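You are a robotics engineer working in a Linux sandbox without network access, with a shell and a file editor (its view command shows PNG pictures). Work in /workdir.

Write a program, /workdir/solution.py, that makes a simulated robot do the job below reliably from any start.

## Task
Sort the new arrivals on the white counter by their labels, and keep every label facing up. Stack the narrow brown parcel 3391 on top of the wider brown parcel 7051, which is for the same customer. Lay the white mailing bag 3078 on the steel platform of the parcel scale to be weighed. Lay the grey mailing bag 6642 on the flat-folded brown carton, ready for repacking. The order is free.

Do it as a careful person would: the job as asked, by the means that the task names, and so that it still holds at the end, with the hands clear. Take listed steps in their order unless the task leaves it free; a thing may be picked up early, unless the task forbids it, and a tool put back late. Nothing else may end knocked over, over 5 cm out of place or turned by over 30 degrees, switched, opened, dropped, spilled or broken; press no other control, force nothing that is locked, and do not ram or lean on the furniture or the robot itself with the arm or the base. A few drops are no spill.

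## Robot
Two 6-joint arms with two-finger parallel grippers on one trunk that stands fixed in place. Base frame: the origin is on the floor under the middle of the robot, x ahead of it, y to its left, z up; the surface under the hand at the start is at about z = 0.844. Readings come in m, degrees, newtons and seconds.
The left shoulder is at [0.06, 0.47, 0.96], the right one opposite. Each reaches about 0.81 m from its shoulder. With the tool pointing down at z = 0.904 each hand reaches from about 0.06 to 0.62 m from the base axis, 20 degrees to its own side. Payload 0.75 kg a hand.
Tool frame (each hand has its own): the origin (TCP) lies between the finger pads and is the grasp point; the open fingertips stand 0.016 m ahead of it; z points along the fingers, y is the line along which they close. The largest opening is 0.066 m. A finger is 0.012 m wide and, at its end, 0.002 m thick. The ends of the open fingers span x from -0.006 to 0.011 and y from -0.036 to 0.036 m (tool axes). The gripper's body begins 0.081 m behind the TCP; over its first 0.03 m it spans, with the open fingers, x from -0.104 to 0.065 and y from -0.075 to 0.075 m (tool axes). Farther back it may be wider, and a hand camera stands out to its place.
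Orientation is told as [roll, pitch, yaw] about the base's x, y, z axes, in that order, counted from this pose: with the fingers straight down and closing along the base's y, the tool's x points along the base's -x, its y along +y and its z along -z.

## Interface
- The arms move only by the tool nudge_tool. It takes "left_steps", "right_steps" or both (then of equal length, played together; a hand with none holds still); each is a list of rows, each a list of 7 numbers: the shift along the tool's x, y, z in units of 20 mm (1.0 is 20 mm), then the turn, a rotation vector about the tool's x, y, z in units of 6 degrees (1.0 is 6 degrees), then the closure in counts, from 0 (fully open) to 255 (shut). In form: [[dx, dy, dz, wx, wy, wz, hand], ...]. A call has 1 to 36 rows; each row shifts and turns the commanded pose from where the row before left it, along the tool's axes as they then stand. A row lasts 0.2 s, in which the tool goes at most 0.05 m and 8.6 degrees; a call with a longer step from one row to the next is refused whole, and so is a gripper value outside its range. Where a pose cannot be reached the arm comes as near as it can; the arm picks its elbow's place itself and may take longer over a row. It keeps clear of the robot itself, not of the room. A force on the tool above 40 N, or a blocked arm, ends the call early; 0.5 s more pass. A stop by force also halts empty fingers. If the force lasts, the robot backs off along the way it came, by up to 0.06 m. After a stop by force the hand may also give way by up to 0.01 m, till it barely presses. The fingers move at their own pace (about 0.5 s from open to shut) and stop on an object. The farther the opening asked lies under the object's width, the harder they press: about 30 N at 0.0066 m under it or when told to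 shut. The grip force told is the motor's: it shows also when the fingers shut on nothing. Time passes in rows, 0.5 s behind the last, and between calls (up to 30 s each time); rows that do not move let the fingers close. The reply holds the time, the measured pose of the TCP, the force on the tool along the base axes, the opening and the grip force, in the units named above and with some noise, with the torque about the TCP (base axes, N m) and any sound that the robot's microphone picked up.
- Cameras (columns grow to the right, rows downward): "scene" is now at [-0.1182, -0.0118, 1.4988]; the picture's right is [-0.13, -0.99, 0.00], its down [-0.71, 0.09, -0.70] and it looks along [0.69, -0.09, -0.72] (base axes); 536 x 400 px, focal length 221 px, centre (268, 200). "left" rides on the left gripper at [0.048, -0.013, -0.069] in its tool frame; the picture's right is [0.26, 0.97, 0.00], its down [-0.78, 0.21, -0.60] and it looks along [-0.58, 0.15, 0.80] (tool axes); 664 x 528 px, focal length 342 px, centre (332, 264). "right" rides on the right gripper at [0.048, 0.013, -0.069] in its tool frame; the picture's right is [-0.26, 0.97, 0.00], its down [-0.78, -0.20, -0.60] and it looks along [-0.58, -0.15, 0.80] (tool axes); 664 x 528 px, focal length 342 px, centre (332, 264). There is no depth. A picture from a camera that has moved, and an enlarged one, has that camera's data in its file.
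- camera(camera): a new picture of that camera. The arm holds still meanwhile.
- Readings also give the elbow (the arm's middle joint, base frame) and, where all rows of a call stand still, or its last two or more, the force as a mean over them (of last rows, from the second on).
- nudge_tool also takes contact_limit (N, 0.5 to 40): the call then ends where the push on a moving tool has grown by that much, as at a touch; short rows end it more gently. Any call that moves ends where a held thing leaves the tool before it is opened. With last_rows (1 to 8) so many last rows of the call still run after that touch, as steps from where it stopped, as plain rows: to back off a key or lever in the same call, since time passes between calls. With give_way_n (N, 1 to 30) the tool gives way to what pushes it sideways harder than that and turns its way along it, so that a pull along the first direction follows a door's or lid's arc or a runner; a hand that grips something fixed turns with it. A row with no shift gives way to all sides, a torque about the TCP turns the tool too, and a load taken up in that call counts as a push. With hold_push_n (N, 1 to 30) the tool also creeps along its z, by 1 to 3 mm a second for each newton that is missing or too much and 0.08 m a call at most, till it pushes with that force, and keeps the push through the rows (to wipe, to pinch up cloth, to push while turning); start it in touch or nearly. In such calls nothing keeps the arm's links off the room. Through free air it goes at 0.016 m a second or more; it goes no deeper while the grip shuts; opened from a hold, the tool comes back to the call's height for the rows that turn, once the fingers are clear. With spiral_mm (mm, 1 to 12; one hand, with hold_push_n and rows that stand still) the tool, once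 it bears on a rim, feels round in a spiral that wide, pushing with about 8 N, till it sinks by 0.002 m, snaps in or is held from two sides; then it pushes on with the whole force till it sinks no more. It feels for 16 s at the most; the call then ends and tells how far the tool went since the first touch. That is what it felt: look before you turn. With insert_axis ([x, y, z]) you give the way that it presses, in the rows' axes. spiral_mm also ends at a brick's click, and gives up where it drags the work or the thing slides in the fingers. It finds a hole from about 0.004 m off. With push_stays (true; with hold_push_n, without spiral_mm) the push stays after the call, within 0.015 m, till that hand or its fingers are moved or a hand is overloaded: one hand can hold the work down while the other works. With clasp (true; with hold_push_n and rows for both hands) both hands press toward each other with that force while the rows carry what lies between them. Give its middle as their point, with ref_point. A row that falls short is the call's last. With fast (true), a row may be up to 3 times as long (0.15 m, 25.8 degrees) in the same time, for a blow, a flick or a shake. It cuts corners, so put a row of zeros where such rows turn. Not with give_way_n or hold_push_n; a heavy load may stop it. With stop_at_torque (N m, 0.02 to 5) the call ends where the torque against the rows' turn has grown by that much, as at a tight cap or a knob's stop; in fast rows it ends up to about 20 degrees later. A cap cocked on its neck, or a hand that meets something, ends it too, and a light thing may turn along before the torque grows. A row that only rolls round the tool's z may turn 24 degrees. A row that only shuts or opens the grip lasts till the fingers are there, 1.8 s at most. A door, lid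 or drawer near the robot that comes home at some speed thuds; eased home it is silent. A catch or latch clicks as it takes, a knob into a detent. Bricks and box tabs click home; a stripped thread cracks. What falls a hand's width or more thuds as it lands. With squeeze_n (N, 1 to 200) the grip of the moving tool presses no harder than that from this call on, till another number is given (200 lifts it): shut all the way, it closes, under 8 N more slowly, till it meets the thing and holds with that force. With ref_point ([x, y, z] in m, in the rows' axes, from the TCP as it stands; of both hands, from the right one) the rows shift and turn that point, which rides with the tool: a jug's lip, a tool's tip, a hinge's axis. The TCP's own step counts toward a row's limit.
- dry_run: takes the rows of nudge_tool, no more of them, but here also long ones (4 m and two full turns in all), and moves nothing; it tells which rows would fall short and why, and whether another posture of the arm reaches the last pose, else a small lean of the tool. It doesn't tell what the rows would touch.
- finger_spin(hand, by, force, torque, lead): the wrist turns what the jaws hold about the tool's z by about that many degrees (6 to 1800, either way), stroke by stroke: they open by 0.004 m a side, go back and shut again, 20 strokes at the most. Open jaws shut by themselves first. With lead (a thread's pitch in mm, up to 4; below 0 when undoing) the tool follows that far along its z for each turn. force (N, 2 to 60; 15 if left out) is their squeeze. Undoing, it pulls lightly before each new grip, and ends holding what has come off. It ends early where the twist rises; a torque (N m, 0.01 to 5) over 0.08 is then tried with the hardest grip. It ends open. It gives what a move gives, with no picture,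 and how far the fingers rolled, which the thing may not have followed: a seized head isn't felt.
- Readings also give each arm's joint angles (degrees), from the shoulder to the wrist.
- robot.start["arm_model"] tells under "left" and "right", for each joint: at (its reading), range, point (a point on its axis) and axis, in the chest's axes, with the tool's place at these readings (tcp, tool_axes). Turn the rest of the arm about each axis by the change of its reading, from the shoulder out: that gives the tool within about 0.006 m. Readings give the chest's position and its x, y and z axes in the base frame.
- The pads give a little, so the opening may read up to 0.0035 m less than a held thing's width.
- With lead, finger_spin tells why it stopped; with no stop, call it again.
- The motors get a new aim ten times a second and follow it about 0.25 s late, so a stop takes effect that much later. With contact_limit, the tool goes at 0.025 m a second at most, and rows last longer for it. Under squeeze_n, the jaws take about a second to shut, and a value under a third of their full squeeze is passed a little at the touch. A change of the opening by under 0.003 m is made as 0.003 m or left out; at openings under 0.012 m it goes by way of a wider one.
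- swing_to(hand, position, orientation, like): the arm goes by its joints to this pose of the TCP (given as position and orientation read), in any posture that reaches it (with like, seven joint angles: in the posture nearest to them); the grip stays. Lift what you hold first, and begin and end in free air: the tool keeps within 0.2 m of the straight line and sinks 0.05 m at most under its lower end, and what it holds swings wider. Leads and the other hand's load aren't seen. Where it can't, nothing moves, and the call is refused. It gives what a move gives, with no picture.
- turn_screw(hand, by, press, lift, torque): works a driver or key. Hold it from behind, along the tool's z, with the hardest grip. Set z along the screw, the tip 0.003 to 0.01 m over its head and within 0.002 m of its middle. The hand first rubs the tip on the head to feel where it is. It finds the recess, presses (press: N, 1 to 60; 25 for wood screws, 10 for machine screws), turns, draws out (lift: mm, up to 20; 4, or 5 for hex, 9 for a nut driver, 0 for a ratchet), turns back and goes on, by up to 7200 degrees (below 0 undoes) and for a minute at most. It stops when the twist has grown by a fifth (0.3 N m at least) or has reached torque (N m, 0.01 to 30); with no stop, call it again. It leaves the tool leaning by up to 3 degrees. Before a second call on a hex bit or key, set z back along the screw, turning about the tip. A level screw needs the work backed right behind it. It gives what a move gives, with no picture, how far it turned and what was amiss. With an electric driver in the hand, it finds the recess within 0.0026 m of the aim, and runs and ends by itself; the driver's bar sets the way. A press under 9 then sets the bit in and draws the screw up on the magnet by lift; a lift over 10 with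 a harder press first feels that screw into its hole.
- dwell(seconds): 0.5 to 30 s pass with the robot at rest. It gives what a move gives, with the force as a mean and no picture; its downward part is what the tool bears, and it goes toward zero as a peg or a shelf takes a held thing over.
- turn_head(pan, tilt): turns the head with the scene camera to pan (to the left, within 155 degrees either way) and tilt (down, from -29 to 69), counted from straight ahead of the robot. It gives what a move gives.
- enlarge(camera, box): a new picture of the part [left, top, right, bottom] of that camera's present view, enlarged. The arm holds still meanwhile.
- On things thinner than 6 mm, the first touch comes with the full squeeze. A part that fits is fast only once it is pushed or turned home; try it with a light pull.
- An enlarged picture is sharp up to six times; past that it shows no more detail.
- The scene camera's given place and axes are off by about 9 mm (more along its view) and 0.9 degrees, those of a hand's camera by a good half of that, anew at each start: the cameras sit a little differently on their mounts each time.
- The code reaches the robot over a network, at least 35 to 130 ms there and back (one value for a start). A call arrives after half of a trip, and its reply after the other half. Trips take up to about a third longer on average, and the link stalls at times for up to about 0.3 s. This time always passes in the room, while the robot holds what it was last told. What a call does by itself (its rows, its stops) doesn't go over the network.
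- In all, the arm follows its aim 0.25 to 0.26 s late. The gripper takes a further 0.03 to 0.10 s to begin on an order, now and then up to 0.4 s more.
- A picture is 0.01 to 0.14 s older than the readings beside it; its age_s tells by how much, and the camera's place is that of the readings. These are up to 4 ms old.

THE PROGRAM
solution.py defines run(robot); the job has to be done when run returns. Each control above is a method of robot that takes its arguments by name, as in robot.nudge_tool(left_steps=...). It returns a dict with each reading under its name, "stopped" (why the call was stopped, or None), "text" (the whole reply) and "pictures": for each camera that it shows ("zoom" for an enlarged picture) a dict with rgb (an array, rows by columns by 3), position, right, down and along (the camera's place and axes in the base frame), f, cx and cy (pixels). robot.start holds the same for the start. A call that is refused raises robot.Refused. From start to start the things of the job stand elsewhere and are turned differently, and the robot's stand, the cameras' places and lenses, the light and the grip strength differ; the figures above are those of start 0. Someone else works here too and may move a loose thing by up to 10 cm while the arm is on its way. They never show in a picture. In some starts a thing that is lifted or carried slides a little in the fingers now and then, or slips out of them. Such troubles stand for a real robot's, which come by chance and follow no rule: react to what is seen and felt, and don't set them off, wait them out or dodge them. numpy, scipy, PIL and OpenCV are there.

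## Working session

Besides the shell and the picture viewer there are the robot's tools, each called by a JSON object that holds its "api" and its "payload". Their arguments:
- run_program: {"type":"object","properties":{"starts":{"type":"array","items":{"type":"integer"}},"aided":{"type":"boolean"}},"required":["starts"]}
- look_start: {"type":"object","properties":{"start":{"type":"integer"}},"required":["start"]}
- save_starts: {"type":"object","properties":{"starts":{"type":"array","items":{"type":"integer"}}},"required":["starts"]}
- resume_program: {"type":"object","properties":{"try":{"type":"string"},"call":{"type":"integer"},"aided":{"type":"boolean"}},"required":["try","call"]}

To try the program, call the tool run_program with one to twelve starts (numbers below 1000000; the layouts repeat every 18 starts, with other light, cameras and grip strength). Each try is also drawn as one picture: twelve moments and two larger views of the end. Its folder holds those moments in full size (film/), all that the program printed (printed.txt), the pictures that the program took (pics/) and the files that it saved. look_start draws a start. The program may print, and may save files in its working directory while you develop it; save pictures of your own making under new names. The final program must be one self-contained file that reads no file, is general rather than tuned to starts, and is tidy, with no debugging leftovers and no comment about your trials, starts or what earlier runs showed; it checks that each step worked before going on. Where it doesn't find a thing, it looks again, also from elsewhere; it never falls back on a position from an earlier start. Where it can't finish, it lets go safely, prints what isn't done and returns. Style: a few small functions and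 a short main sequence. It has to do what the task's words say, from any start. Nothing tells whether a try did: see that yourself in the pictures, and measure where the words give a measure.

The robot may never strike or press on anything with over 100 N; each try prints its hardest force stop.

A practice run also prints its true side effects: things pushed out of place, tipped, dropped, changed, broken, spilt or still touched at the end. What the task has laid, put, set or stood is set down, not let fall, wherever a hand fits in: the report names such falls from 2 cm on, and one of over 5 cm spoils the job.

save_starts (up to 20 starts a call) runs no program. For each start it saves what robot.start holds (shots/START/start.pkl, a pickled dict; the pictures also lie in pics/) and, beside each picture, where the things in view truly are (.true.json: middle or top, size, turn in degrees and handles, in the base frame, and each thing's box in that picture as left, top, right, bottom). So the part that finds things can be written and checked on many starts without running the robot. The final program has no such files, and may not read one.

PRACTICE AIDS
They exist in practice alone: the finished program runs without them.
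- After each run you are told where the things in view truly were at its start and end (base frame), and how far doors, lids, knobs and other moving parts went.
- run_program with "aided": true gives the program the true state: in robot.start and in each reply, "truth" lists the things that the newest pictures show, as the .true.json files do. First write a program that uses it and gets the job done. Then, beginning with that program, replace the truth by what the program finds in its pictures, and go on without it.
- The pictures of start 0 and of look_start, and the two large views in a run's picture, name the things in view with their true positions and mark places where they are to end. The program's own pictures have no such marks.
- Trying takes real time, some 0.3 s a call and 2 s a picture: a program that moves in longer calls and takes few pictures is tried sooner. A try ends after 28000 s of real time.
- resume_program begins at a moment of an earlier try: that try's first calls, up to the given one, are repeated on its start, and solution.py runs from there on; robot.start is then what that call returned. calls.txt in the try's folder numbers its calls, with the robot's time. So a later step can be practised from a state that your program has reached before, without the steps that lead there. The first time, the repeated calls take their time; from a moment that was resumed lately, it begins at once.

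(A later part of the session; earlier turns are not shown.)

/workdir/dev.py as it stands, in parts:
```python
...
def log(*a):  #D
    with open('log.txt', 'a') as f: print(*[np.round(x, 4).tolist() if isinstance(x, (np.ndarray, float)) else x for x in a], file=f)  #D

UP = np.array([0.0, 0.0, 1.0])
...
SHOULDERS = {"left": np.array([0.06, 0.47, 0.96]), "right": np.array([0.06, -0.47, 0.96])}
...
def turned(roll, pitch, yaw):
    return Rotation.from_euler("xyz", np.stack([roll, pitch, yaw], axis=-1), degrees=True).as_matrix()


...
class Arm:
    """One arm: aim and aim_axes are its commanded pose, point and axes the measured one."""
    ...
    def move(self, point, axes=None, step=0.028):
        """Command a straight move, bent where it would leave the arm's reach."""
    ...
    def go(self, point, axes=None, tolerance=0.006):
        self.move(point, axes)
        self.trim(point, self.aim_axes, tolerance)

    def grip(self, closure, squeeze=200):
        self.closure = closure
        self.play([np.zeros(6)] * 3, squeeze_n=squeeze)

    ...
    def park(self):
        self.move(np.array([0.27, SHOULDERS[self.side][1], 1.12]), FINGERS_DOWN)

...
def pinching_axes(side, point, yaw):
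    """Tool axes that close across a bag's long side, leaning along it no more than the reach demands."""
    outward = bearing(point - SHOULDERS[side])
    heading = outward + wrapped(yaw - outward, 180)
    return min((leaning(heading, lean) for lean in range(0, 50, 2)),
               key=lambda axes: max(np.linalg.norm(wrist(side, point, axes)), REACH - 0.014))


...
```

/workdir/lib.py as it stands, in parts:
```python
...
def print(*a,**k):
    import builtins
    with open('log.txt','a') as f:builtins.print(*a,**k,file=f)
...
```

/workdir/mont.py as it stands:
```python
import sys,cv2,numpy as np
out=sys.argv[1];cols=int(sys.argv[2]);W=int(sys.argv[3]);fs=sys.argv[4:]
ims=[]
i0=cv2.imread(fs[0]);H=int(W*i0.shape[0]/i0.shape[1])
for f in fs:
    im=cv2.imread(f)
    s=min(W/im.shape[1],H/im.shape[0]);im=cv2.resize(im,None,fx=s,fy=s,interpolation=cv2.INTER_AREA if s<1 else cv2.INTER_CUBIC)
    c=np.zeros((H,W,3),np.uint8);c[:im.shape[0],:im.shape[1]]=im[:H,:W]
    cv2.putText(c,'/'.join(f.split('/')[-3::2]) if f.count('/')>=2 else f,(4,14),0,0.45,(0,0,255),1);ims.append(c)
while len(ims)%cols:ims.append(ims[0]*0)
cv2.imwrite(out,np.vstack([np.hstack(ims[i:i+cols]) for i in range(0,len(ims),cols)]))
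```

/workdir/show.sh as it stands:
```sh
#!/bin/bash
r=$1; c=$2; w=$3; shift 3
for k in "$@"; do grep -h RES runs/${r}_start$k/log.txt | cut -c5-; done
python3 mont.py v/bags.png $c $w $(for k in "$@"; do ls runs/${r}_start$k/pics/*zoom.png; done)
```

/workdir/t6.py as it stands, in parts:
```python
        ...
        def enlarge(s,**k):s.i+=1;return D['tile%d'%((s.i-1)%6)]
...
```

View /workdir/v/bags.png

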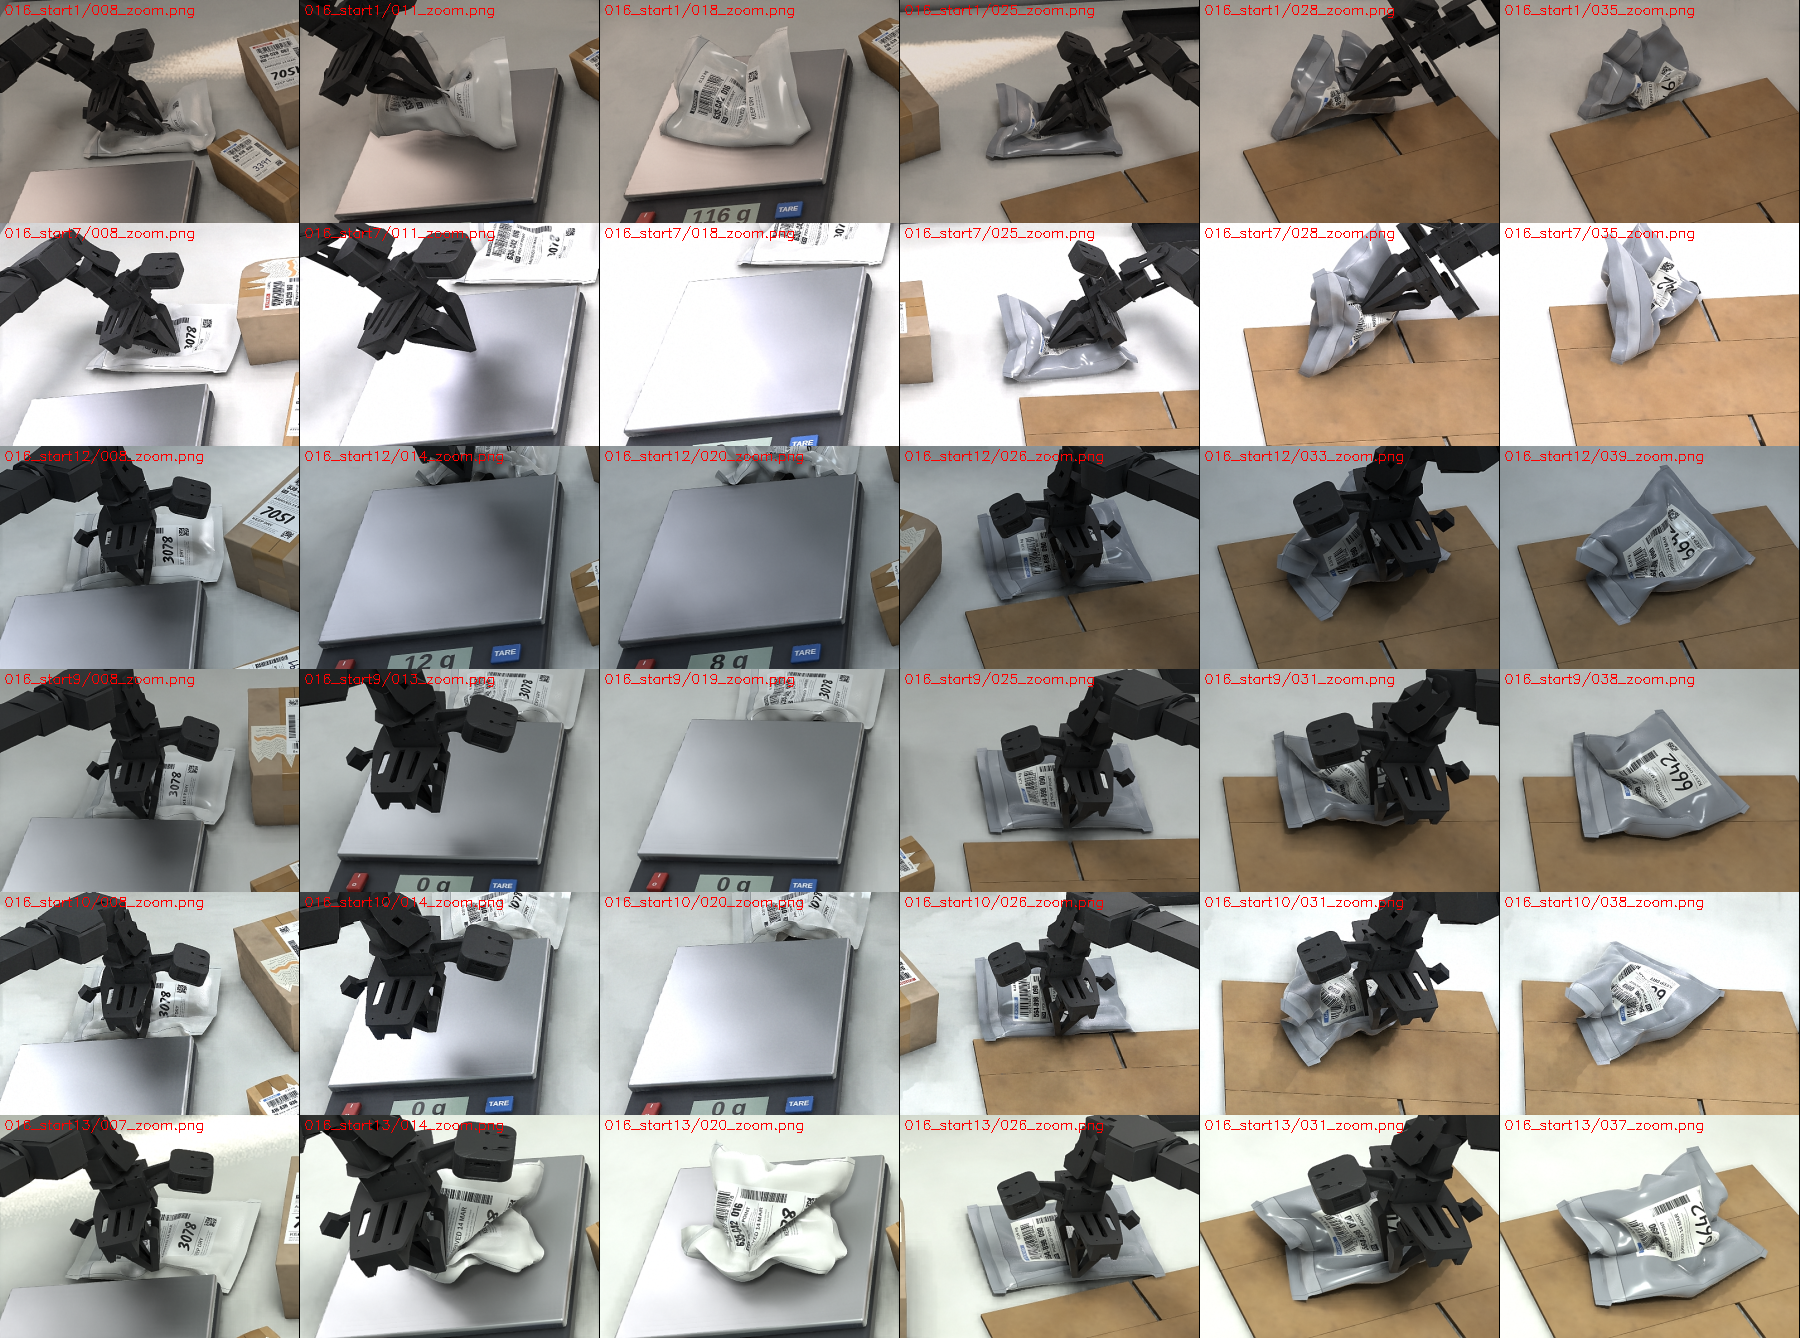

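```bash
cd /workdir && cat > px.py <<'EOF'
def thing(r,name):return [o for o in r['truth'] if o['name']==name]
def zoom(robot,p,w=110):
    c=robot.start['pictures']['scene'];d=np.array(p)-c['position'];z=d@c['along']
    u=c['cx']+c['f']*(d@c['right'])/z;v=c['cy']+c['f']*(d@c['down'])/z
    return robot.enlarge(camera='scene',box=[int(u-w/2),int(v-w*.373),int(u+w/2),int(v+w*.373)])
def res(arm,g,name,w=110):
    r=zoom(arm.robot,g,w)
    o=min(thing(r,'mailing bag'),key=lambda o:np.linalg.norm(np.array(o['centre'])-g))
    c=np.array(o['corners']);log('RES',arm.side[0],name,'c-g',np.round((np.array(o['centre'])-g)*1000).astype(int),'c-tcp',np.round((np.array(o['centre'])-arm.point)*1000).astype(int),'low',round((c[:,2].min()-arm.point[2])*1000),'top',round((o['top_z']-g[2])*1000),'area',round(cv2.contourArea(np.float32(c[:,:2])),4),'gap',arm.gap)
def cnt(gap):return int(round(255*(1-gap/0.066)))
def setup(robot):
    b=sorted(thing(robot.start,'mailing bag'),key=lambda o:o['centre'][1])
    g,w=np.array(b[0]['centre']),np.array(b[1]['centre'])
    ca=np.array(thing(robot.start,'flat-folded carton')[0]['centre'])+UP*0.003;pl=np.array(thing(robot.start,'scale platform')[0]['top'])
    arms={s:Arm(robot,s) for s in SHOULDERS}
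    arms['right'].park()
    return round(ca[0]*1000),((arms['left'],w,pl,0.08,0.109),(arms['right'],g,ca,0.084,0.119))
X=np.array([1.,0,0]);Y=np.array([0,1.,0])
EOF
cat > p9.py <<'EOF'
def edge(arm,c,g,half,inn,out,tilt,name,sq=200):
    gap=inn+out
    e=np.array([c[0]-half-out+gap/2,c[1],0.86])
    R=pinching_axes(arm.side,e+0.03*UP,90)
    e=e-R[:,2]*0.016-UP*0.016
    T=lambda a:turned(0,-a,0)@R
    arm.closure=cnt(gap)
    arm.move(e+0.12*UP,R);arm.go(e+0.06*UP,tolerance=0.003);arm.move(e-0.004*UP,step=0.01)
    arm.grip(255,sq)
    arm.move(e+0.06*UP+0.01*X,T(tilt*0.25),0.015)
    arm.move(np.array([e[0]+0.03,e[1],g[2]+0.22]),T(tilt),0.015);res(arm,c+0.1*UP,name+' lifted',130)
    arm.move(g+0.21*UP+(0.04-0.0008*tilt)*X,step=0.02);res(arm,g+0.1*UP,name+' carried',130)
    arm.move(g+0.14*UP+(0.03-0.0008*tilt)*X,step=0.012)
    arm.move(g+0.08*UP-0.045*X,T(tilt*0.6),step=0.012)
    arm.move(g+0.025*UP-0.07*X,T(tilt*0.35),step=0.012)
    arm.grip(cnt(0.04))
    arm.move(arm.aim-0.02*X+0.02*UP,step=0.01);arm.move(arm.aim+0.1*UP);arm.park()
    res(arm,g,name+' end')
def end(arm,c,g,half,inn,out,tilt,name,sq=200):
    gap=inn+out;s=1 if arm.side=='left' else -1
    e=np.array([c[0],c[1]+s*(half+out-gap/2),0.86])
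    R=pinching_axes(arm.side,e+0.03*UP,0)
    e=e-R[:,2]*0.016-UP*0.016
    T=lambda a:turned(-s*a,0,0)@R
    arm.closure=cnt(gap)
    arm.move(e+0.12*UP,R);arm.go(e+0.06*UP,tolerance=0.003);arm.move(e-0.004*UP,step=0.01)
    arm.grip(255,sq)
    arm.move(e+0.06*UP-0.01*s*Y,T(tilt*0.25),0.015)
    arm.move(np.array([e[0],e[1]-0.06*s,g[2]+0.27]),T(tilt),0.015);res(arm,c+0.1*UP,name+' lifted',130)
    arm.move(g+0.26*UP-s*(0.05-0.001*tilt)*Y,step=0.02);res(arm,g+0.1*UP,name+' carried',130)
    arm.move(g+0.19*UP-s*(0.04-0.001*tilt)*Y,step=0.012)
    arm.move(g+0.1*UP+s*0.06*Y,T(tilt*0.6),step=0.012)
    arm.move(g+0.025*UP+s*(half-0.012)*Y,T(tilt*0.35),step=0.012)
    arm.grip(cnt(0.04))
    arm.move(arm.aim+s*0.02*Y+0.02*UP,step=0.01);arm.move(arm.aim+0.1*UP);arm.park()
    res(arm,g,name+' end')
def run(robot):
    k,jobs=setup(robot)
    for arm,c,t,half,hl in jobs:
      try:
        if k==396:edge(arm,c,t,half,0.032,0.008,30,'E t30')
        if k==392:edge(arm,c,t,half,0.032,0.008,60,'E t60')
        if k==412:edge(arm,c,t,half,0.036,0.008,60,'E t60 sq12',12)
        if k==400:end(arm,c,t,hl,0.034,0.012,60,'END t60')
      except Setback as w:
        log('RES',w);arm.grip(0);arm.move(arm.aim+0.1*UP);arm.park()
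EOF
cat dev.py px.py p9.py > solution.py
```

```text
(no output)
```

{"api": "run_program", "payload": {"starts": [1,7,12,9], "aided": true}}

```text
start 1: the program ran to its end; ended at 68 s after 40 calls; force stops 0; side effects: none; picture: runs/017_start1/film.png
truly, at the start (base frame, m): parcel middle [0.466, 0.11, 0.881], turned -46.0 degrees; parcel middle [0.679, 0.057, 0.891], turned -68.0 degrees; mailing bag middle [0.624, 0.299, 0.854]; scale platform top [0.399, 0.33, 0.888], turned -90.0 degrees; mailing bag middle [0.638, -0.232, 0.855]; flat-folded carton middle [0.396, -0.331, 0.847], turned -77.0 degrees; scale tare key middle [0.254, 0.25, 0.877], slid to -0.0 (shut 0.0, open 0.002); parcel scale middle [0.37, 0.33, 0.866], turned -90.0 degrees; scale power switch middle [0.255, 0.415, 0.879], turned to 12.0 degrees (shut -12.0, open 12.0)
truly, at the end (base frame, m): parcel middle [0.466, 0.11, 0.881], turned -46.0 degrees; parcel middle [0.679, 0.057, 0.891], turned -68.0 degrees; mailing bag middle [0.344, 0.348, 0.915]; mailing bag middle [0.382, -0.322, 0.872]; flat-folded carton middle [0.396, -0.331, 0.847], turned -77.0 degrees; scale power switch middle [0.255, 0.415, 0.879], turned to 12.0 degrees (shut -12.0, open 12.0); parcel scale middle [0.37, 0.33, 0.866], turned -90.0 degrees; scale tare key middle [0.254, 0.25, 0.877], slid to -0.0 (shut 0.0, open 0.002)
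truly, parts that move: scale tare key slides from 0 (shut) to 2 (open) mm: -0 at the start, -0 to -0 on the way, -0 at the end; scale power switch turns from -12 (shut) to 12 (open) degrees: 12 at the start, 12 to 12 on the way, 12 at the end

start 7: the program ran to its end; ended at 67 s after 40 calls; force stops 0; side effects: none; picture: runs/017_start7/film.png
truly, at the start (base frame, m): parcel middle [0.403, 0.067, 0.881], turned -96.0 degrees; parcel middle [0.655, 0.071, 0.891], turned 1.0 degrees; mailing bag middle [0.624, 0.299, 0.854]; scale platform top [0.399, 0.33, 0.888], turned -90.0 degrees; mailing bag middle [0.638, -0.232, 0.855]; flat-folded carton middle [0.392, -0.323, 0.847], turned -94.0 degrees; scale tare key middle [0.254, 0.25, 0.877], slid to -0.0 (shut 0.0, open 0.002); parcel scale middle [0.37, 0.33, 0.866], turned -90.0 degrees; scale power switch middle [0.255, 0.415, 0.879], turned to 12.0 degrees (shut -12.0, open 12.0)
truly, at the end (base frame, m): parcel middle [0.403, 0.067, 0.881], turned -96.0 degrees; parcel middle [0.655, 0.071, 0.891], turned 1.0 degrees; mailing bag middle [0.347, 0.355, 0.912]; scale platform top [0.399, 0.33, 0.888], turned -90.0 degrees; mailing bag middle [0.366, -0.297, 0.883]; flat-folded carton middle [0.392, -0.323, 0.847], turned -94.0 degrees; scale power switch middle [0.255, 0.415, 0.879], turned to 12.0 degrees (shut -12.0, open 12.0); parcel scale middle [0.37, 0.33, 0.866], turned -90.0 degrees; scale tare key middle [0.254, 0.25, 0.877], slid to -0.0 (shut 0.0, open 0.002)
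truly, parts that move: scale tare key slides from 0 (shut) to 2 (open) mm: -0 at the start, -0 to -0 on the way, -0 at the end; scale power switch turns from -12 (shut) to 12 (open) degrees: 12 at the start, 12 to 12 on the way, 12 at the end

start 12: the program ran to its end; ended at 58 s after 31 calls; force stops 0; side effects: none; picture: runs/017_start12/film.png
truly, at the start (base frame, m): parcel middle [0.321, 0.046, 0.881], turned 17.0 degrees; parcel middle [0.575, 0.01, 0.891], turned -125.0 degrees; mailing bag middle [0.624, 0.248, 0.854]; scale platform top [0.399, 0.28, 0.888], turned -90.0 degrees; mailing bag middle [0.638, -0.282, 0.855]; flat-folded carton middle [0.412, -0.315, 0.847], turned 95.0 degrees; scale tare key middle [0.254, 0.2, 0.877], slid to -0.0 (shut 0.0, open 0.002); parcel scale middle [0.37, 0.28, 0.866], turned -90.0 degrees; scale power switch middle [0.255, 0.365, 0.879], turned to 12.0 degrees (shut -12.0, open 12.0)
truly, at the end (base frame, m): parcel middle [0.321, 0.046, 0.881], turned 17.0 degrees; parcel middle [0.575, 0.01, 0.891], turned -125.0 degrees; mailing bag middle [0.376, 0.29, 0.915]; scale platform top [0.399, 0.28, 0.888], turned -90.0 degrees; mailing bag middle [0.618, -0.277, 0.887]; flat-folded carton middle [0.412, -0.315, 0.847], turned 95.0 degrees; scale power switch middle [0.255, 0.365, 0.879], turned to 12.0 degrees (shut -12.0, open 12.0); parcel scale middle [0.37, 0.28, 0.866], turned -90.0 degrees; scale tare key middle [0.254, 0.2, 0.877], slid to -0.0 (shut 0.0, open 0.002)
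truly, parts that move: scale tare key slides from 0 (shut) to 2 (open) mm: -0 at the start, -0 to -0 on the way, -0 at the end; scale power switch turns from -12 (shut) to 12 (open) degrees: 12 at the start, 12 to 12 on the way, 12 at the end

start 9: the program ran to its end; ended at 66 s after 39 calls; force stops 0; side effects: none; picture: runs/017_start9/film.png
truly, at the start (base frame, m): parcel middle [0.395, 0.002, 0.881], turned -148.0 degrees; parcel middle [0.649, 0.04, 0.891], turned 95.0 degrees; mailing bag middle [0.624, 0.248, 0.854]; scale platform top [0.399, 0.28, 0.888], turned -90.0 degrees; mailing bag middle [0.638, -0.282, 0.855]; flat-folded carton middle [0.4, -0.317, 0.847], turned 93.0 degrees; scale tare key middle [0.254, 0.2, 0.877], slid to -0.0 (shut 0.0, open 0.002); parcel scale middle [0.37, 0.28, 0.866], turned -90.0 degrees; scale power switch middle [0.255, 0.365, 0.879], turned to 12.0 degrees (shut -12.0, open 12.0)
truly, at the end (base frame, m): parcel middle [0.395, 0.002, 0.881], turned -148.0 degrees; parcel middle [0.649, 0.04, 0.891], turned 95.0 degrees; mailing bag middle [0.419, 0.394, 0.916]; scale platform top [0.399, 0.28, 0.888], turned -90.0 degrees; mailing bag middle [0.427, -0.357, 0.882]; flat-folded carton middle [0.4, -0.317, 0.847], turned 93.0 degrees; scale power switch middle [0.255, 0.365, 0.879], turned to 12.0 degrees (shut -12.0, open 12.0); parcel scale middle [0.37, 0.28, 0.866], turned -90.0 degrees; scale tare key middle [0.254, 0.2, 0.877], slid to -0.0 (shut 0.0, open 0.002)
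truly, parts that move: scale tare key slides from 0 (shut) to 2 (open) mm: -0 at the start, -0 to -0 on the way, -0 at the end; scale power switch turns from -12 (shut) to 12 (open) degrees: 12 at the start, 12 to 12 on the way, 12 at the end
```

```bash
cd /workdir && ./show.sh 017 6 320 1 7 12 9
```

```text
l E t30 lifted c-g [9, -9, 87] c-tcp [43, -10, -40] low -119 top 143 area 0.0228 gap 0.0103
l E t30 carried c-g [18, 14, 21] c-tcp [-1, 14, -82] low -166 top 102 area 0.0081 gap 0.0084
l E t30 end c-g [-55, 18, 27] c-tcp [75, -122, -198] low -218 top 71 area 0.0173 gap 0.0404
r E t30 lifted c-g [-10, 1, 7] c-tcp [30, 2, -79] low -115 top 82 area 0.0156 gap 0.0104
r E t30 carried c-g [46, 3, 22] c-tcp [27, 2, -81] low -119 top 98 area 0.0153 gap 0.0107
r E t30 end c-g [-14, 9, 22] c-tcp [110, 149, -243] low -256 top 62 area 0.0227 gap 0.0406
l E t60 lifted c-g [-10, 3, 68] c-tcp [24, 2, -68] low -147 top 143 area 0.0112 gap 0.008
l E t60 carried c-g [21, 3, 42] c-tcp [26, 5, -67] low -144 top 117 area 0.0113 gap 0.0078
l E t60 end c-g [-52, 25, 24] c-tcp [78, -116, -206] low -224 top 60 area 0.0124 gap 0.0404
r E t60 lifted c-g [-9, -2, 7] c-tcp [29, -1, -87] low -179 top 92 area 0.0136 gap 0.0099
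r E t60 carried c-g [21, -1, 13] c-tcp [25, -3, -92] low -182 top 101 area 0.012 gap 0.0006
r E t60 end c-g [-26, 26, 33] c-tcp [100, 172, -235] low -260 top 85 area 0.0143 gap 0.04
l E t60 sq12 lifted c-g [-18, 14, 58] c-tcp [14, 13, -77] low -168 top 143 area 0.0097 gap 0.0109
l E t60 sq12 carried c-g [7, 9, 32] c-tcp [13, 11, -74] low -163 top 116 area 0.0097 gap 0.0109
l E t60 sq12 end c-g [-23, 10, 27] c-tcp [106, -181, -202] low -228 top 63 area 0.0188 gap 0.0403
r E t60 sq12 lifted c-g [-11, 10, 13] c-tcp [25, 11, -80] low -153 top 99 area 0.0131 gap 0.0109
stopped in row 2 (right hand): the held thing left the tool; the commanded pose is now the measured one
l END t60 lifted c-g [4, 21, 85] c-tcp [33, -19, -97] low -172 top 211 area 0.001 gap 0.0
l END t60 carried c-g [36, -4, 57] c-tcp [34, -17, -97] low -168 top 185 area 0.0011 gap 0.0
l END t60 end c-g [20, 114, 28] c-tcp [149, -76, -198] low -213 top 83 area 0.0151 gap 0.0401
r END t60 lifted c-g [13, -5, 43] c-tcp [28, 45, -93] low -182 top 136 area 0.0207 gap 0.0014
r END t60 carried c-g [32, 30, 58] c-tcp [27, 42, -95] low -185 top 152 area 0.0202 gap 0.0014
r END t60 end c-g [27, -40, 32] c-tcp [155, 114, -229] low -258 top 78 area 0.0245 gap 0.0405
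```

View /workdir/v/bags.png

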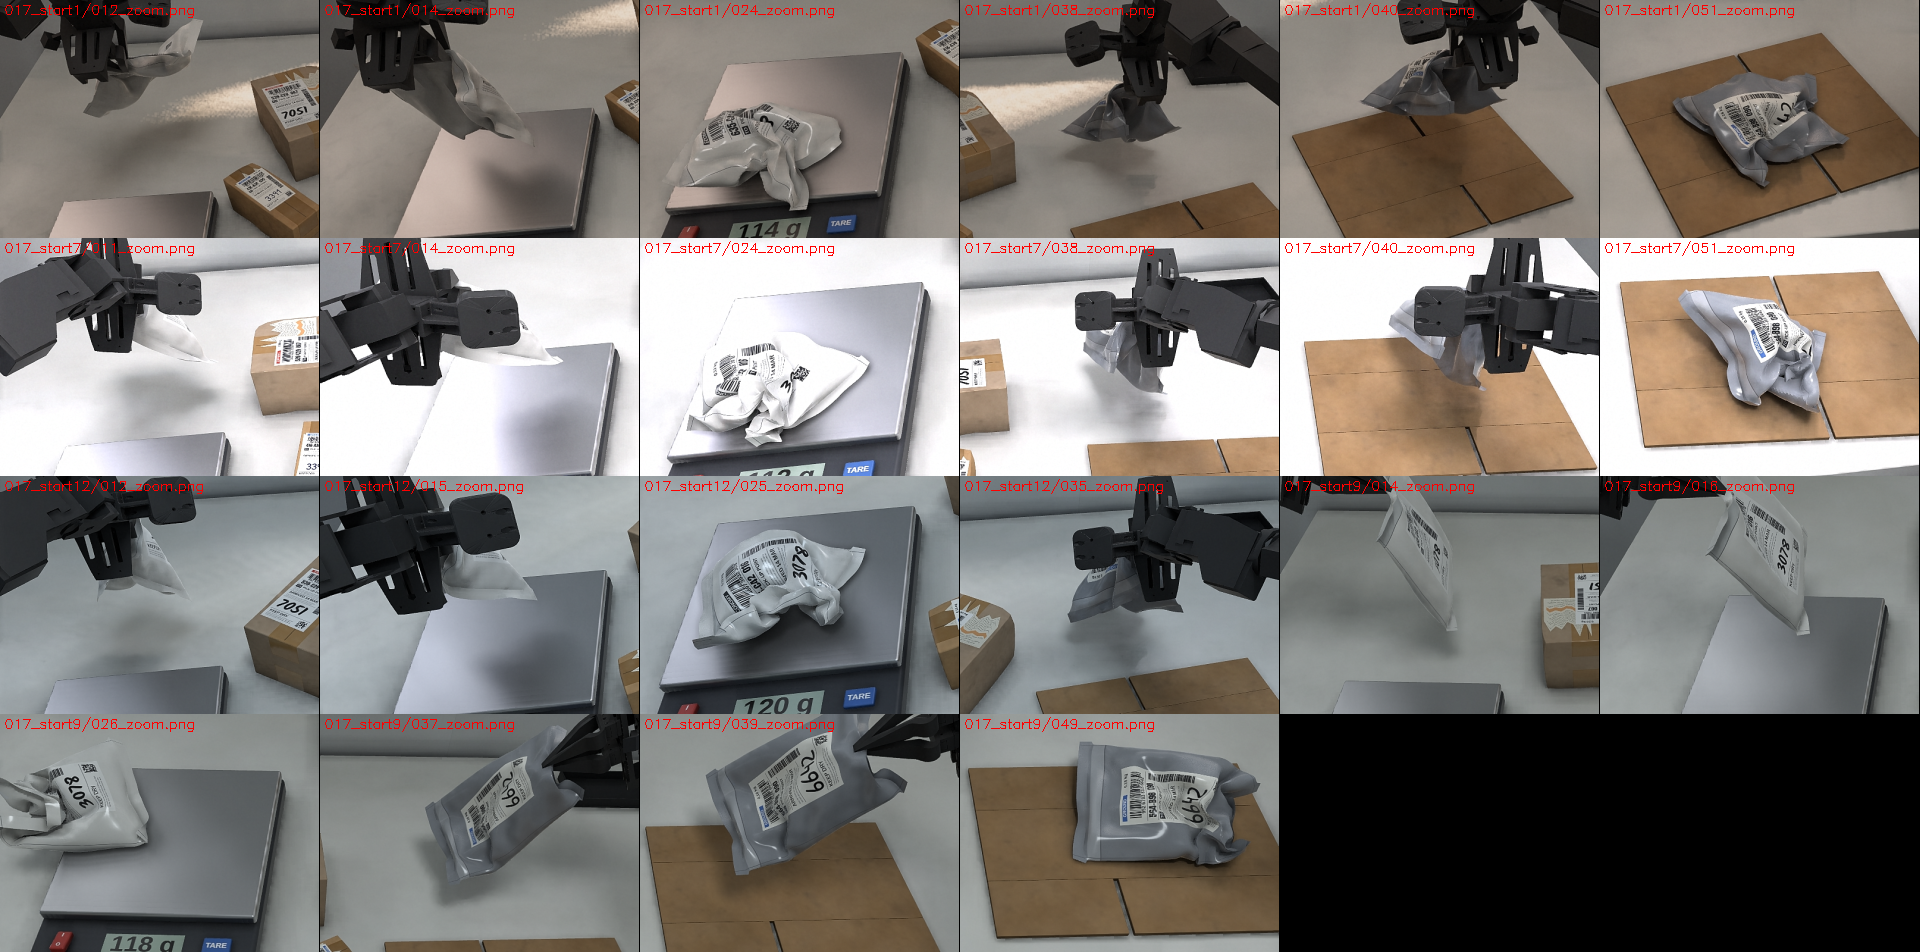

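```bash
cd /workdir && cut -c1-170 runs/017_start9/log.txt | sed -n 2,26p; ls runs/017_start9/film; python3 -c "
from PIL import Image
import glob
for f in sorted(glob.glob('runs/017_start9/film/*.png'))[:1]: print(Image.open(f).size)"
```

```text
  l 7.0 aim [0.6124, 0.3484, 0.98] err [-0.8, -0.7, -1.0] [-0.8, 0.4, -0.2] F [-27.0, 5.2, -8.0] gap 0.0459 0.0 q [12, 46, 0, 34, 0, 96, 12]  
  l 8.2 aim [0.6229, 0.346, 0.92] err [0.6, -0.8, 3.4] [-0.9, -0.1, -0.2] F [4.1, -1.1, 5.5] gap 0.0459 0.1 q [12, 48, 0, 41, 0, 87, 12]  
  l 9.0 aim [0.6224, 0.3466, 0.9172] err [0.1, -1.1, -0.4] [-0.9, 0.2, -0.2] F [7.3, -1.8, 5.4] gap 0.0459 0.1 q [12, 48, 0, 42, 0, 86, 12]  
  l 9.8 aim [0.6227, 0.347, 0.9197] err [-0.2, -1.5, -3.1] [-0.9, 0.2, -0.2] F [5.8, -1.8, 4.2] gap 0.0459 0.0 q [12, 48, 0, 42, 0, 86, 12]  
  l 10.6 aim [0.623, 0.3474, 0.9224] err [-1.3, -2.0, -3.7] [-0.8, 0.4, -0.2] F [-25.7, 4.9, -3.3] gap 0.0459 0.1 q [12, 48, 0, 42, 0, 87, 12]  
  l 12.7 aim [0.6229, 0.346, 0.856] err [1.0, -2.7, 6.0] [-1.1, -0.5, -0.3] F [9.7, -2.1, 11.8] gap 0.0459 0.1 q [13, 49, 0, 50, 0, 76, 12]  
  l 14.1 aim [0.6229, 0.346, 0.856] err [0.8, -6.6, 6.1] [-1.3, -0.5, -0.2] F [-2.8, -0.7, 12.1] gap 0.0007 27.1 q [13, 49, 0, 50, 0, 76, 13]  
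  l 15.7 aim [0.6229, 0.336, 0.92] err [-3.3, -2.6, -26.5] [-0.1, 2.8, -0.0] F [-0.3, -0.4, -8.2] gap 0.0 26.8 q [9, 48, 0, 48, 15, 81, 8]  
  l 20.0 aim [0.5878, 0.2867, 1.158] err [7.1, 1.5, -21.8] [-0.1, 2.7, -0.1] F [32.2, -2.0, 9.0] gap 0.0 27.0 q [1, 40, 0, 34, 60, 95, 17]  
RES l END t60 lifted c-g [4, 21, 85] c-tcp [33, -19, -97] low -172 top 211 area 0.001 gap 0.0
  l 22.7 aim [0.399, 0.29, 1.148] err [2.3, 2.7, -6.0] [-0.3, 1.4, -0.3] F [14.0, -0.8, 3.7] gap 0.0 26.5 q [1, -5, 0, 100, 60, 84, -2]  
RES l END t60 carried c-g [36, -4, 57] c-tcp [34, -17, -97] low -168 top 185 area 0.0011 gap 0.0
  l 24.6 aim [0.399, 0.3, 1.078] err [-1.9, 0.1, 5.0] [-0.4, -0.4, -0.4] F [1.7, 0.9, 5.1] gap 0.0 26.4 q [-1, -5, 0, 111, 62, 79, -15]  
  l 27.0 aim [0.399, 0.34, 0.988] err [-1.0, 0.0, 5.3] [-1.2, -0.5, -0.4] F [1.1, 0.7, 5.3] gap 0.0 26.7 q [2, -3, 0, 114, 40, 68, -13]  
  l 29.2 aim [0.399, 0.377, 0.913] err [1.8, -2.2, 5.4] [-1.3, -0.6, -0.2] F [2.3, 1.1, 8.1] gap 0.0 26.6 q [3, 2, 0, 119, 27, 56, -11]  
  l 31.0 aim [0.399, 0.377, 0.913] err [1.6, -2.2, 4.7] [-1.1, -0.6, -0.0] F [-2.8, 0.0, -0.9] gap 0.0398 0.0 q [4, 2, 0, 119, 27, 56, -11]  
  l 32.2 aim [0.399, 0.397, 0.933] err [-3.4, -4.2, -10.4] [-1.2, 1.7, 0.1] F [0.0, -1.5, -9.3] gap 0.0398 0.0 q [0, 2, 0, 119, 26, 60, -12]  
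  l 33.6 aim [0.399, 0.397, 1.033] err [-1.9, -0.9, -10.9] [-1.2, 1.6, -0.2] F [1.2, 0.0, -8.2] gap 0.0401 0.1 q [0, -5, 0, 106, 23, 78, -4]  
  l 35.6 aim [0.27, 0.47, 1.12] err [0.4, 0.3, -5.8] [-1.3, 1.0, 0.0] F [1.8, -1.4, -6.8] gap 0.0401 0.0 q [-1, -26, 0, 105, 1, 102, -1]  
RES l END t60 end c-g [20, 114, 28] c-tcp [149, -76, -198] low -213 top 83 area 0.0151 gap 0.0401
  r 39.3 aim [0.6275, -0.3913, 0.9799] err [-2.6, -1.4, -2.2] [1.0, 0.7, -0.1] F [-30.3, -5.2, -9.0] gap 0.0459 0.0 q [8, 45, 0, 35, 0, 94, 8]  
  r 40.5 aim [0.6363, -0.39, 0.9199] err [-0.8, 0.5, 2.9] [1.0, 0.3, -0.1] F [4.1, -0.2, 6.4] gap 0.0459 0.1 q [8, 48, 0, 42, 0, 85, 8]  
  r 41.3 aim [0.637, -0.3904, 0.9176] err [-0.5, 1.1, 1.6] [1.0, 0.4, -0.1] F [5.1, -0.3, 6.8] gap 0.0459 0.0 q [8, 48, 0, 42, 0, 84, 8]  
  r 43.5 aim [0.6363, -0.39, 0.8559] err [2.4, 2.9, 7.2] [1.1, -0.4, -0.1] F [6.9, 0.2, 10.5] gap 0.0459 0.2 q [8, 49, 0, 50, 0, 74, 8]  
  r 45.0 aim [0.6363, -0.39, 0.8559] err [2.8, 5.5, 6.6] [1.1, -0.7, 0.1] F [10.0, 2.9, 11.4] gap 0.0014 26.8 q [8, 49, 0, 50, 0, 74, 8]  
00_0s.png
01_7s.png
02_13s.png
03_20s.png
04_27s.png
05_32s.png
06_39s.png
07_45s.png
08_50s.png
09_57s.png
10_64s.png
11_66s.png
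(640, 400)
```

```bash
cd /workdir && python3 - <<'EOF'
import cv2,numpy as np
fs=['03_20s','04_27s','05_32s','06_39s']
ims=[cv2.resize(cv2.imread(f'runs/017_start9/film/{f}.png')[20:250,90:340],None,fx=1.7,fy=1.7,interpolation=cv2.INTER_CUBIC) for f in fs]
cv2.imwrite('v/a.png',np.hstack(ims))
EOF
```

```text
(no output)
```

View /workdir/v/a.png

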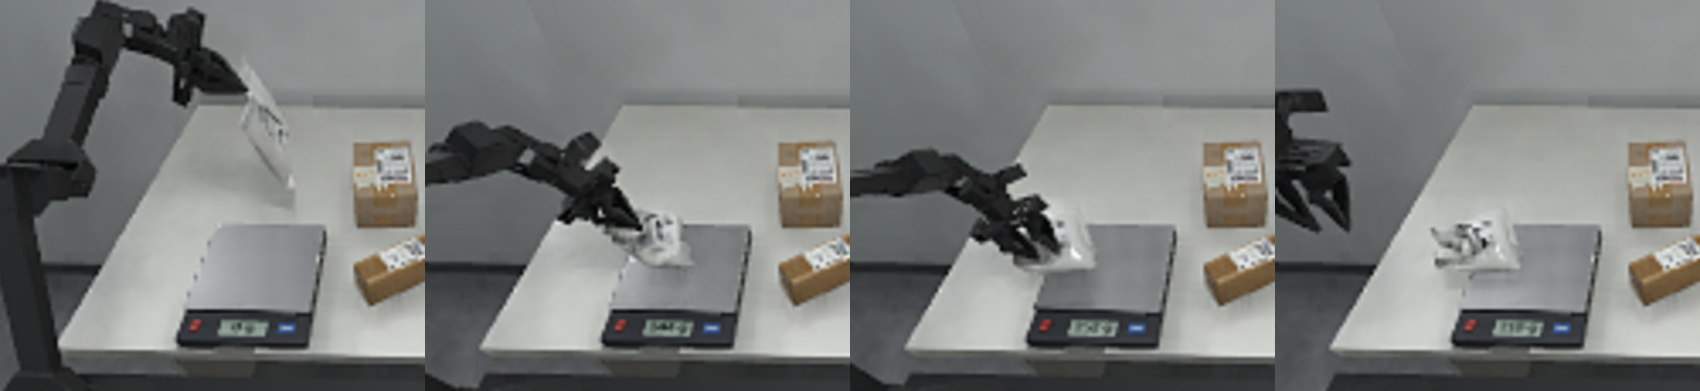

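```bash
cd /workdir && cat > p10.py <<'EOF'
def end(arm,c,g,half,inn,out,tilt,land,push,name,sq=200):
    gap=inn+out;s=1 if arm.side=='left' else -1
    e=np.array([c[0],c[1]+s*(half+out-gap/2),0.86])
    R=pinching_axes(arm.side,e+0.03*UP,0)
    e=e-R[:,2]*0.016-UP*0.016
    T=lambda a:turned(-s*a,0,0)@R
    L=2*half-0.025
    arm.closure=cnt(gap)
    arm.move(e+0.12*UP,R);arm.move(e+0.06*UP,step=0.015);arm.move(e-0.006*UP,step=0.01)
    arm.grip(255,sq)
    arm.move(e+0.06*UP-0.01*s*Y,T(tilt*0.4),0.015)
    arm.move(np.array([e[0],e[1]-0.08*s,g[2]+L+0.06]),T(tilt),0.015)
    foot=g-s*land*Y-0.01*X
    arm.move(foot+(L+0.04)*UP+s*0.03*Y,step=0.02);res(arm,g+0.1*UP,name+' carried',130)
    for a in (12,25,40,55,70):
        arm.move(foot+L*(np.cos(np.radians(a))*UP+s*np.sin(np.radians(a))*Y)+0.005*UP,T(tilt-(tilt-30)*a/80),step=0.012)
        if a==40:res(arm,g+0.05*UP,name+' 40',130)
    arm.move(foot+0.022*UP+s*L*Y,T(30),step=0.012)
    if push:arm.move(arm.aim-s*push*Y,step=0.008)
    arm.grip(cnt(0.03))
    arm.move(arm.aim-0.04*arm.aim_axes[:,2],step=0.01);arm.move(arm.aim+0.1*UP);arm.park()
    res(arm,g,name+' end')
def run(robot):
    k,jobs=setup(robot)
    for arm,c,t,half,hl in jobs:
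      try:
        if k==396:end(arm,c,t,hl,0.034,0.012,60,0.085,0,'A t60')
        if k==392:end(arm,c,t,hl,0.034,0.012,40,0.085,0,'A t40')
        if k==412:end(arm,c,t,hl,0.034,0.012,60,0.04,0.05,'B t60')
        if k==400:end(arm,c,t,hl,0.046,0.012,60,0.07,0.02,'C 46')
        if k==427:end(arm,c,t,hl,0.024,0.022,60,0.07,0.02,'C 24')
        if k==417:end(arm,c,t,hl,0.034,0.012,60,0.07,0.02,'C sq12',12)
      except Setback as w:
        log('RES',w);arm.grip(0);arm.move(arm.aim+0.1*UP);arm.park()
EOF
cat dev.py px.py p10.py > solution.py
```

```text
(no output)
```

{"api": "run_program", "payload": {"starts": [1,7,12,9,10,13], "aided": true}}

```text
start 1: the program ran to its end; ended at 71 s after 41 calls; force stops 0; side effects: none; picture: runs/018_start1/film.png
truly, at the start (base frame, m): parcel middle [0.466, 0.11, 0.881], turned -46.0 degrees; parcel middle [0.679, 0.057, 0.891], turned -68.0 degrees; mailing bag middle [0.624, 0.299, 0.854]; scale platform top [0.399, 0.33, 0.888], turned -90.0 degrees; mailing bag middle [0.638, -0.232, 0.855]; flat-folded carton middle [0.396, -0.331, 0.847], turned -77.0 degrees; scale tare key middle [0.254, 0.25, 0.877], slid to -0.0 (shut 0.0, open 0.002); parcel scale middle [0.37, 0.33, 0.866], turned -90.0 degrees; scale power switch middle [0.255, 0.415, 0.879], turned to 12.0 degrees (shut -12.0, open 12.0)
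truly, at the end (base frame, m): parcel middle [0.466, 0.11, 0.881], turned -46.0 degrees; parcel middle [0.679, 0.057, 0.891], turned -68.0 degrees; mailing bag middle [0.294, 0.501, 0.915]; scale platform top [0.399, 0.33, 0.888], turned -90.0 degrees; mailing bag middle [0.415, -0.369, 0.872]; flat-folded carton middle [0.396, -0.331, 0.847], turned -77.0 degrees; scale power switch middle [0.255, 0.415, 0.879], turned to 12.0 degrees (shut -12.0, open 12.0); parcel scale middle [0.37, 0.33, 0.866], turned -90.0 degrees; scale tare key middle [0.254, 0.25, 0.877], slid to -0.0 (shut 0.0, open 0.002)
truly, parts that move: scale tare key slides from 0 (shut) to 2 (open) mm: -0 at the start, -0 to -0 on the way, -0 at the end; scale power switch turns from -12 (shut) to 12 (open) degrees: 12 at the start, 12 to 12 on the way, 12 at the end

start 7: the program ran to its end; ended at 55 s after 30 calls; force stops 1, the hardest at 40 N; side effects: none; picture: runs/018_start7/film.png
truly, at the start (base frame, m): parcel middle [0.403, 0.067, 0.881], turned -96.0 degrees; parcel middle [0.655, 0.071, 0.891], turned 1.0 degrees; mailing bag middle [0.624, 0.299, 0.854]; scale platform top [0.399, 0.33, 0.888], turned -90.0 degrees; mailing bag middle [0.638, -0.232, 0.855]; flat-folded carton middle [0.392, -0.323, 0.847], turned -94.0 degrees; scale tare key middle [0.254, 0.25, 0.877], slid to -0.0 (shut 0.0, open 0.002); parcel scale middle [0.37, 0.33, 0.866], turned -90.0 degrees; scale power switch middle [0.255, 0.415, 0.879], turned to 12.0 degrees (shut -12.0, open 12.0)
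truly, at the end (base frame, m): parcel middle [0.403, 0.067, 0.881], turned -96.0 degrees; parcel middle [0.655, 0.071, 0.891], turned 1.0 degrees; mailing bag middle [0.627, 0.308, 0.854]; scale platform top [0.399, 0.33, 0.888], turned -90.0 degrees; mailing bag middle [0.655, -0.298, 0.866]; flat-folded carton middle [0.392, -0.323, 0.847], turned -94.0 degrees; scale power switch middle [0.255, 0.415, 0.879], turned to 12.0 degrees (shut -12.0, open 12.0); parcel scale middle [0.37, 0.33, 0.866], turned -90.0 degrees; scale tare key middle [0.254, 0.25, 0.877], slid to -0.0 (shut 0.0, open 0.002)
truly, parts that move: scale tare key slides from 0 (shut) to 2 (open) mm: -0 at the start, -0 to -0 on the way, -0 at the end; scale power switch turns from -12 (shut) to 12 (open) degrees: 12 at the start, 12 to 12 on the way, 12 at the end

start 12: the program ran to its end; ended at 68 s after 39 calls; force stops 0; side effects: none; picture: runs/018_start12/film.png
truly, at the start (base frame, m): parcel middle [0.321, 0.046, 0.881], turned 17.0 degrees; parcel middle [0.575, 0.01, 0.891], turned -125.0 degrees; mailing bag middle [0.624, 0.248, 0.854]; scale platform top [0.399, 0.28, 0.888], turned -90.0 degrees; mailing bag middle [0.638, -0.282, 0.855]; flat-folded carton middle [0.412, -0.315, 0.847], turned 95.0 degrees; scale tare key middle [0.254, 0.2, 0.877], slid to -0.0 (shut 0.0, open 0.002); parcel scale middle [0.37, 0.28, 0.866], turned -90.0 degrees; scale power switch middle [0.255, 0.365, 0.879], turned to 12.0 degrees (shut -12.0, open 12.0)
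truly, at the end (base frame, m): parcel middle [0.321, 0.046, 0.881], turned 17.0 degrees; parcel middle [0.575, 0.01, 0.891], turned -125.0 degrees; mailing bag middle [0.418, 0.309, 0.91]; scale platform top [0.399, 0.28, 0.888], turned -90.0 degrees; mailing bag middle [0.445, -0.37, 0.909]; flat-folded carton middle [0.412, -0.315, 0.847], turned 95.0 degrees; scale power switch middle [0.255, 0.365, 0.879], turned to 12.0 degrees (shut -12.0, open 12.0); parcel scale middle [0.37, 0.28, 0.866], turned -90.0 degrees; scale tare key middle [0.254, 0.2, 0.877], slid to -0.0 (shut 0.0, open 0.002)
truly, parts that move: scale tare key slides from 0 (shut) to 2 (open) mm: -0 at the start, -0 to -0 on the way, -0 at the end; scale power switch turns from -12 (shut) to 12 (open) degrees: 12 at the start, 12 to 12 on the way, 12 at the end

start 9: the program ran to its end; ended at 78 s after 43 calls; force stops 0; side effects: none; picture: runs/018_start9/film.png
truly, at the start (base frame, m): parcel middle [0.395, 0.002, 0.881], turned -148.0 degrees; parcel middle [0.649, 0.04, 0.891], turned 95.0 degrees; mailing bag middle [0.624, 0.248, 0.854]; scale platform top [0.399, 0.28, 0.888], turned -90.0 degrees; mailing bag middle [0.638, -0.282, 0.855]; flat-folded carton middle [0.4, -0.317, 0.847], turned 93.0 degrees; scale tare key middle [0.254, 0.2, 0.877], slid to -0.0 (shut 0.0, open 0.002); parcel scale middle [0.37, 0.28, 0.866], turned -90.0 degrees; scale power switch middle [0.255, 0.365, 0.879], turned to 12.0 degrees (shut -12.0, open 12.0)
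truly, at the end (base frame, m): parcel middle [0.395, 0.002, 0.881], turned -148.0 degrees; parcel middle [0.649, 0.04, 0.891], turned 95.0 degrees; mailing bag middle [0.412, 0.322, 0.917]; scale platform top [0.399, 0.28, 0.888], turned -90.0 degrees; mailing bag middle [0.419, -0.38, 0.879]; flat-folded carton middle [0.4, -0.317, 0.847], turned 93.0 degrees; scale power switch middle [0.255, 0.365, 0.879], turned to 12.0 degrees (shut -12.0, open 12.0); parcel scale middle [0.37, 0.28, 0.866], turned -90.0 degrees; scale tare key middle [0.254, 0.2, 0.877], slid to -0.0 (shut 0.0, open 0.002)
truly, parts that move: scale tare key slides from 0 (shut) to 2 (open) mm: -0 at the start, -0 to -0 on the way, -0 at the end; scale power switch turns from -12 (shut) to 12 (open) degrees: 12 at the start, 12 to 12 on the way, 12 at the end

start 10: the program ran to its end; ended at 72 s after 43 calls; force stops 0; side effects: none; picture: runs/018_start10/film.png
truly, at the start (base frame, m): parcel middle [0.322, 0.017, 0.881], turned -62.0 degrees; parcel middle [0.623, 0.003, 0.891], turned 114.0 degrees; mailing bag middle [0.624, 0.249, 0.854]; scale platform top [0.399, 0.28, 0.888], turned -90.0 degrees; mailing bag middle [0.639, -0.285, 0.855]; flat-folded carton middle [0.427, -0.333, 0.847], turned -91.0 degrees; scale tare key middle [0.254, 0.2, 0.877], slid to -0.0 (shut 0.0, open 0.002); parcel scale middle [0.37, 0.28, 0.866], turned -90.0 degrees; scale power switch middle [0.255, 0.365, 0.879], turned to 12.0 degrees (shut -12.0, open 12.0)
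truly, at the end (base frame, m): parcel middle [0.322, 0.017, 0.881], turned -62.0 degrees; parcel middle [0.623, 0.003, 0.891], turned 114.0 degrees; mailing bag middle [0.419, 0.307, 0.914]; scale platform top [0.399, 0.28, 0.888], turned -90.0 degrees; mailing bag middle [0.435, -0.394, 0.875]; flat-folded carton middle [0.427, -0.333, 0.847], turned -91.0 degrees; scale power switch middle [0.255, 0.365, 0.879], turned to 12.0 degrees (shut -12.0, open 12.0); parcel scale middle [0.37, 0.28, 0.866], turned -90.0 degrees; scale tare key middle [0.254, 0.2, 0.877], slid to -0.0 (shut 0.0, open 0.002)
truly, parts that move: scale tare key slides from 0 (shut) to 2 (open) mm: -0 at the start, -0 to -0 on the way, -0 at the end; scale power switch turns from -12 (shut) to 12 (open) degrees: 12 at the start, 12 to 12 on the way, 12 at the end

start 13: the program ran to its end; ended at 78 s after 43 calls; force stops 0; side effects: none; picture: runs/018_start13/film.png
truly, at the start (base frame, m): parcel middle [0.32, 0.077, 0.881], turned -59.0 degrees; parcel middle [0.563, 0.009, 0.891], turned -94.0 degrees; mailing bag middle [0.624, 0.248, 0.854]; scale platform top [0.399, 0.28, 0.888], turned -90.0 degrees; mailing bag middle [0.638, -0.283, 0.855]; flat-folded carton middle [0.417, -0.352, 0.847], turned -79.0 degrees; scale tare key middle [0.254, 0.2, 0.877], slid to -0.0 (shut 0.0, open 0.002); parcel scale middle [0.37, 0.28, 0.866], turned -90.0 degrees; scale power switch middle [0.255, 0.365, 0.879], turned to 12.0 degrees (shut -12.0, open 12.0)
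truly, at the end (base frame, m): parcel middle [0.32, 0.077, 0.881], turned -59.0 degrees; parcel middle [0.563, 0.009, 0.891], turned -94.0 degrees; mailing bag middle [0.622, 0.249, 0.856]; scale platform top [0.399, 0.28, 0.888], turned -90.0 degrees; mailing bag middle [0.437, -0.42, 0.882]; flat-folded carton middle [0.417, -0.352, 0.847], turned -79.0 degrees; scale power switch middle [0.255, 0.365, 0.879], turned to 12.0 degrees (shut -12.0, open 12.0); parcel scale middle [0.37, 0.28, 0.866], turned -90.0 degrees; scale tare key middle [0.254, 0.2, 0.877], slid to -0.0 (shut 0.0, open 0.002)
truly, parts that move: scale tare key slides from 0 (shut) to 2 (open) mm: -0 at the start, -0 to -0 on the way, -0 at the end; scale power switch turns from -12 (shut) to 12 (open) degrees: 12 at the start, 12 to 12 on the way, 12 at the end
```

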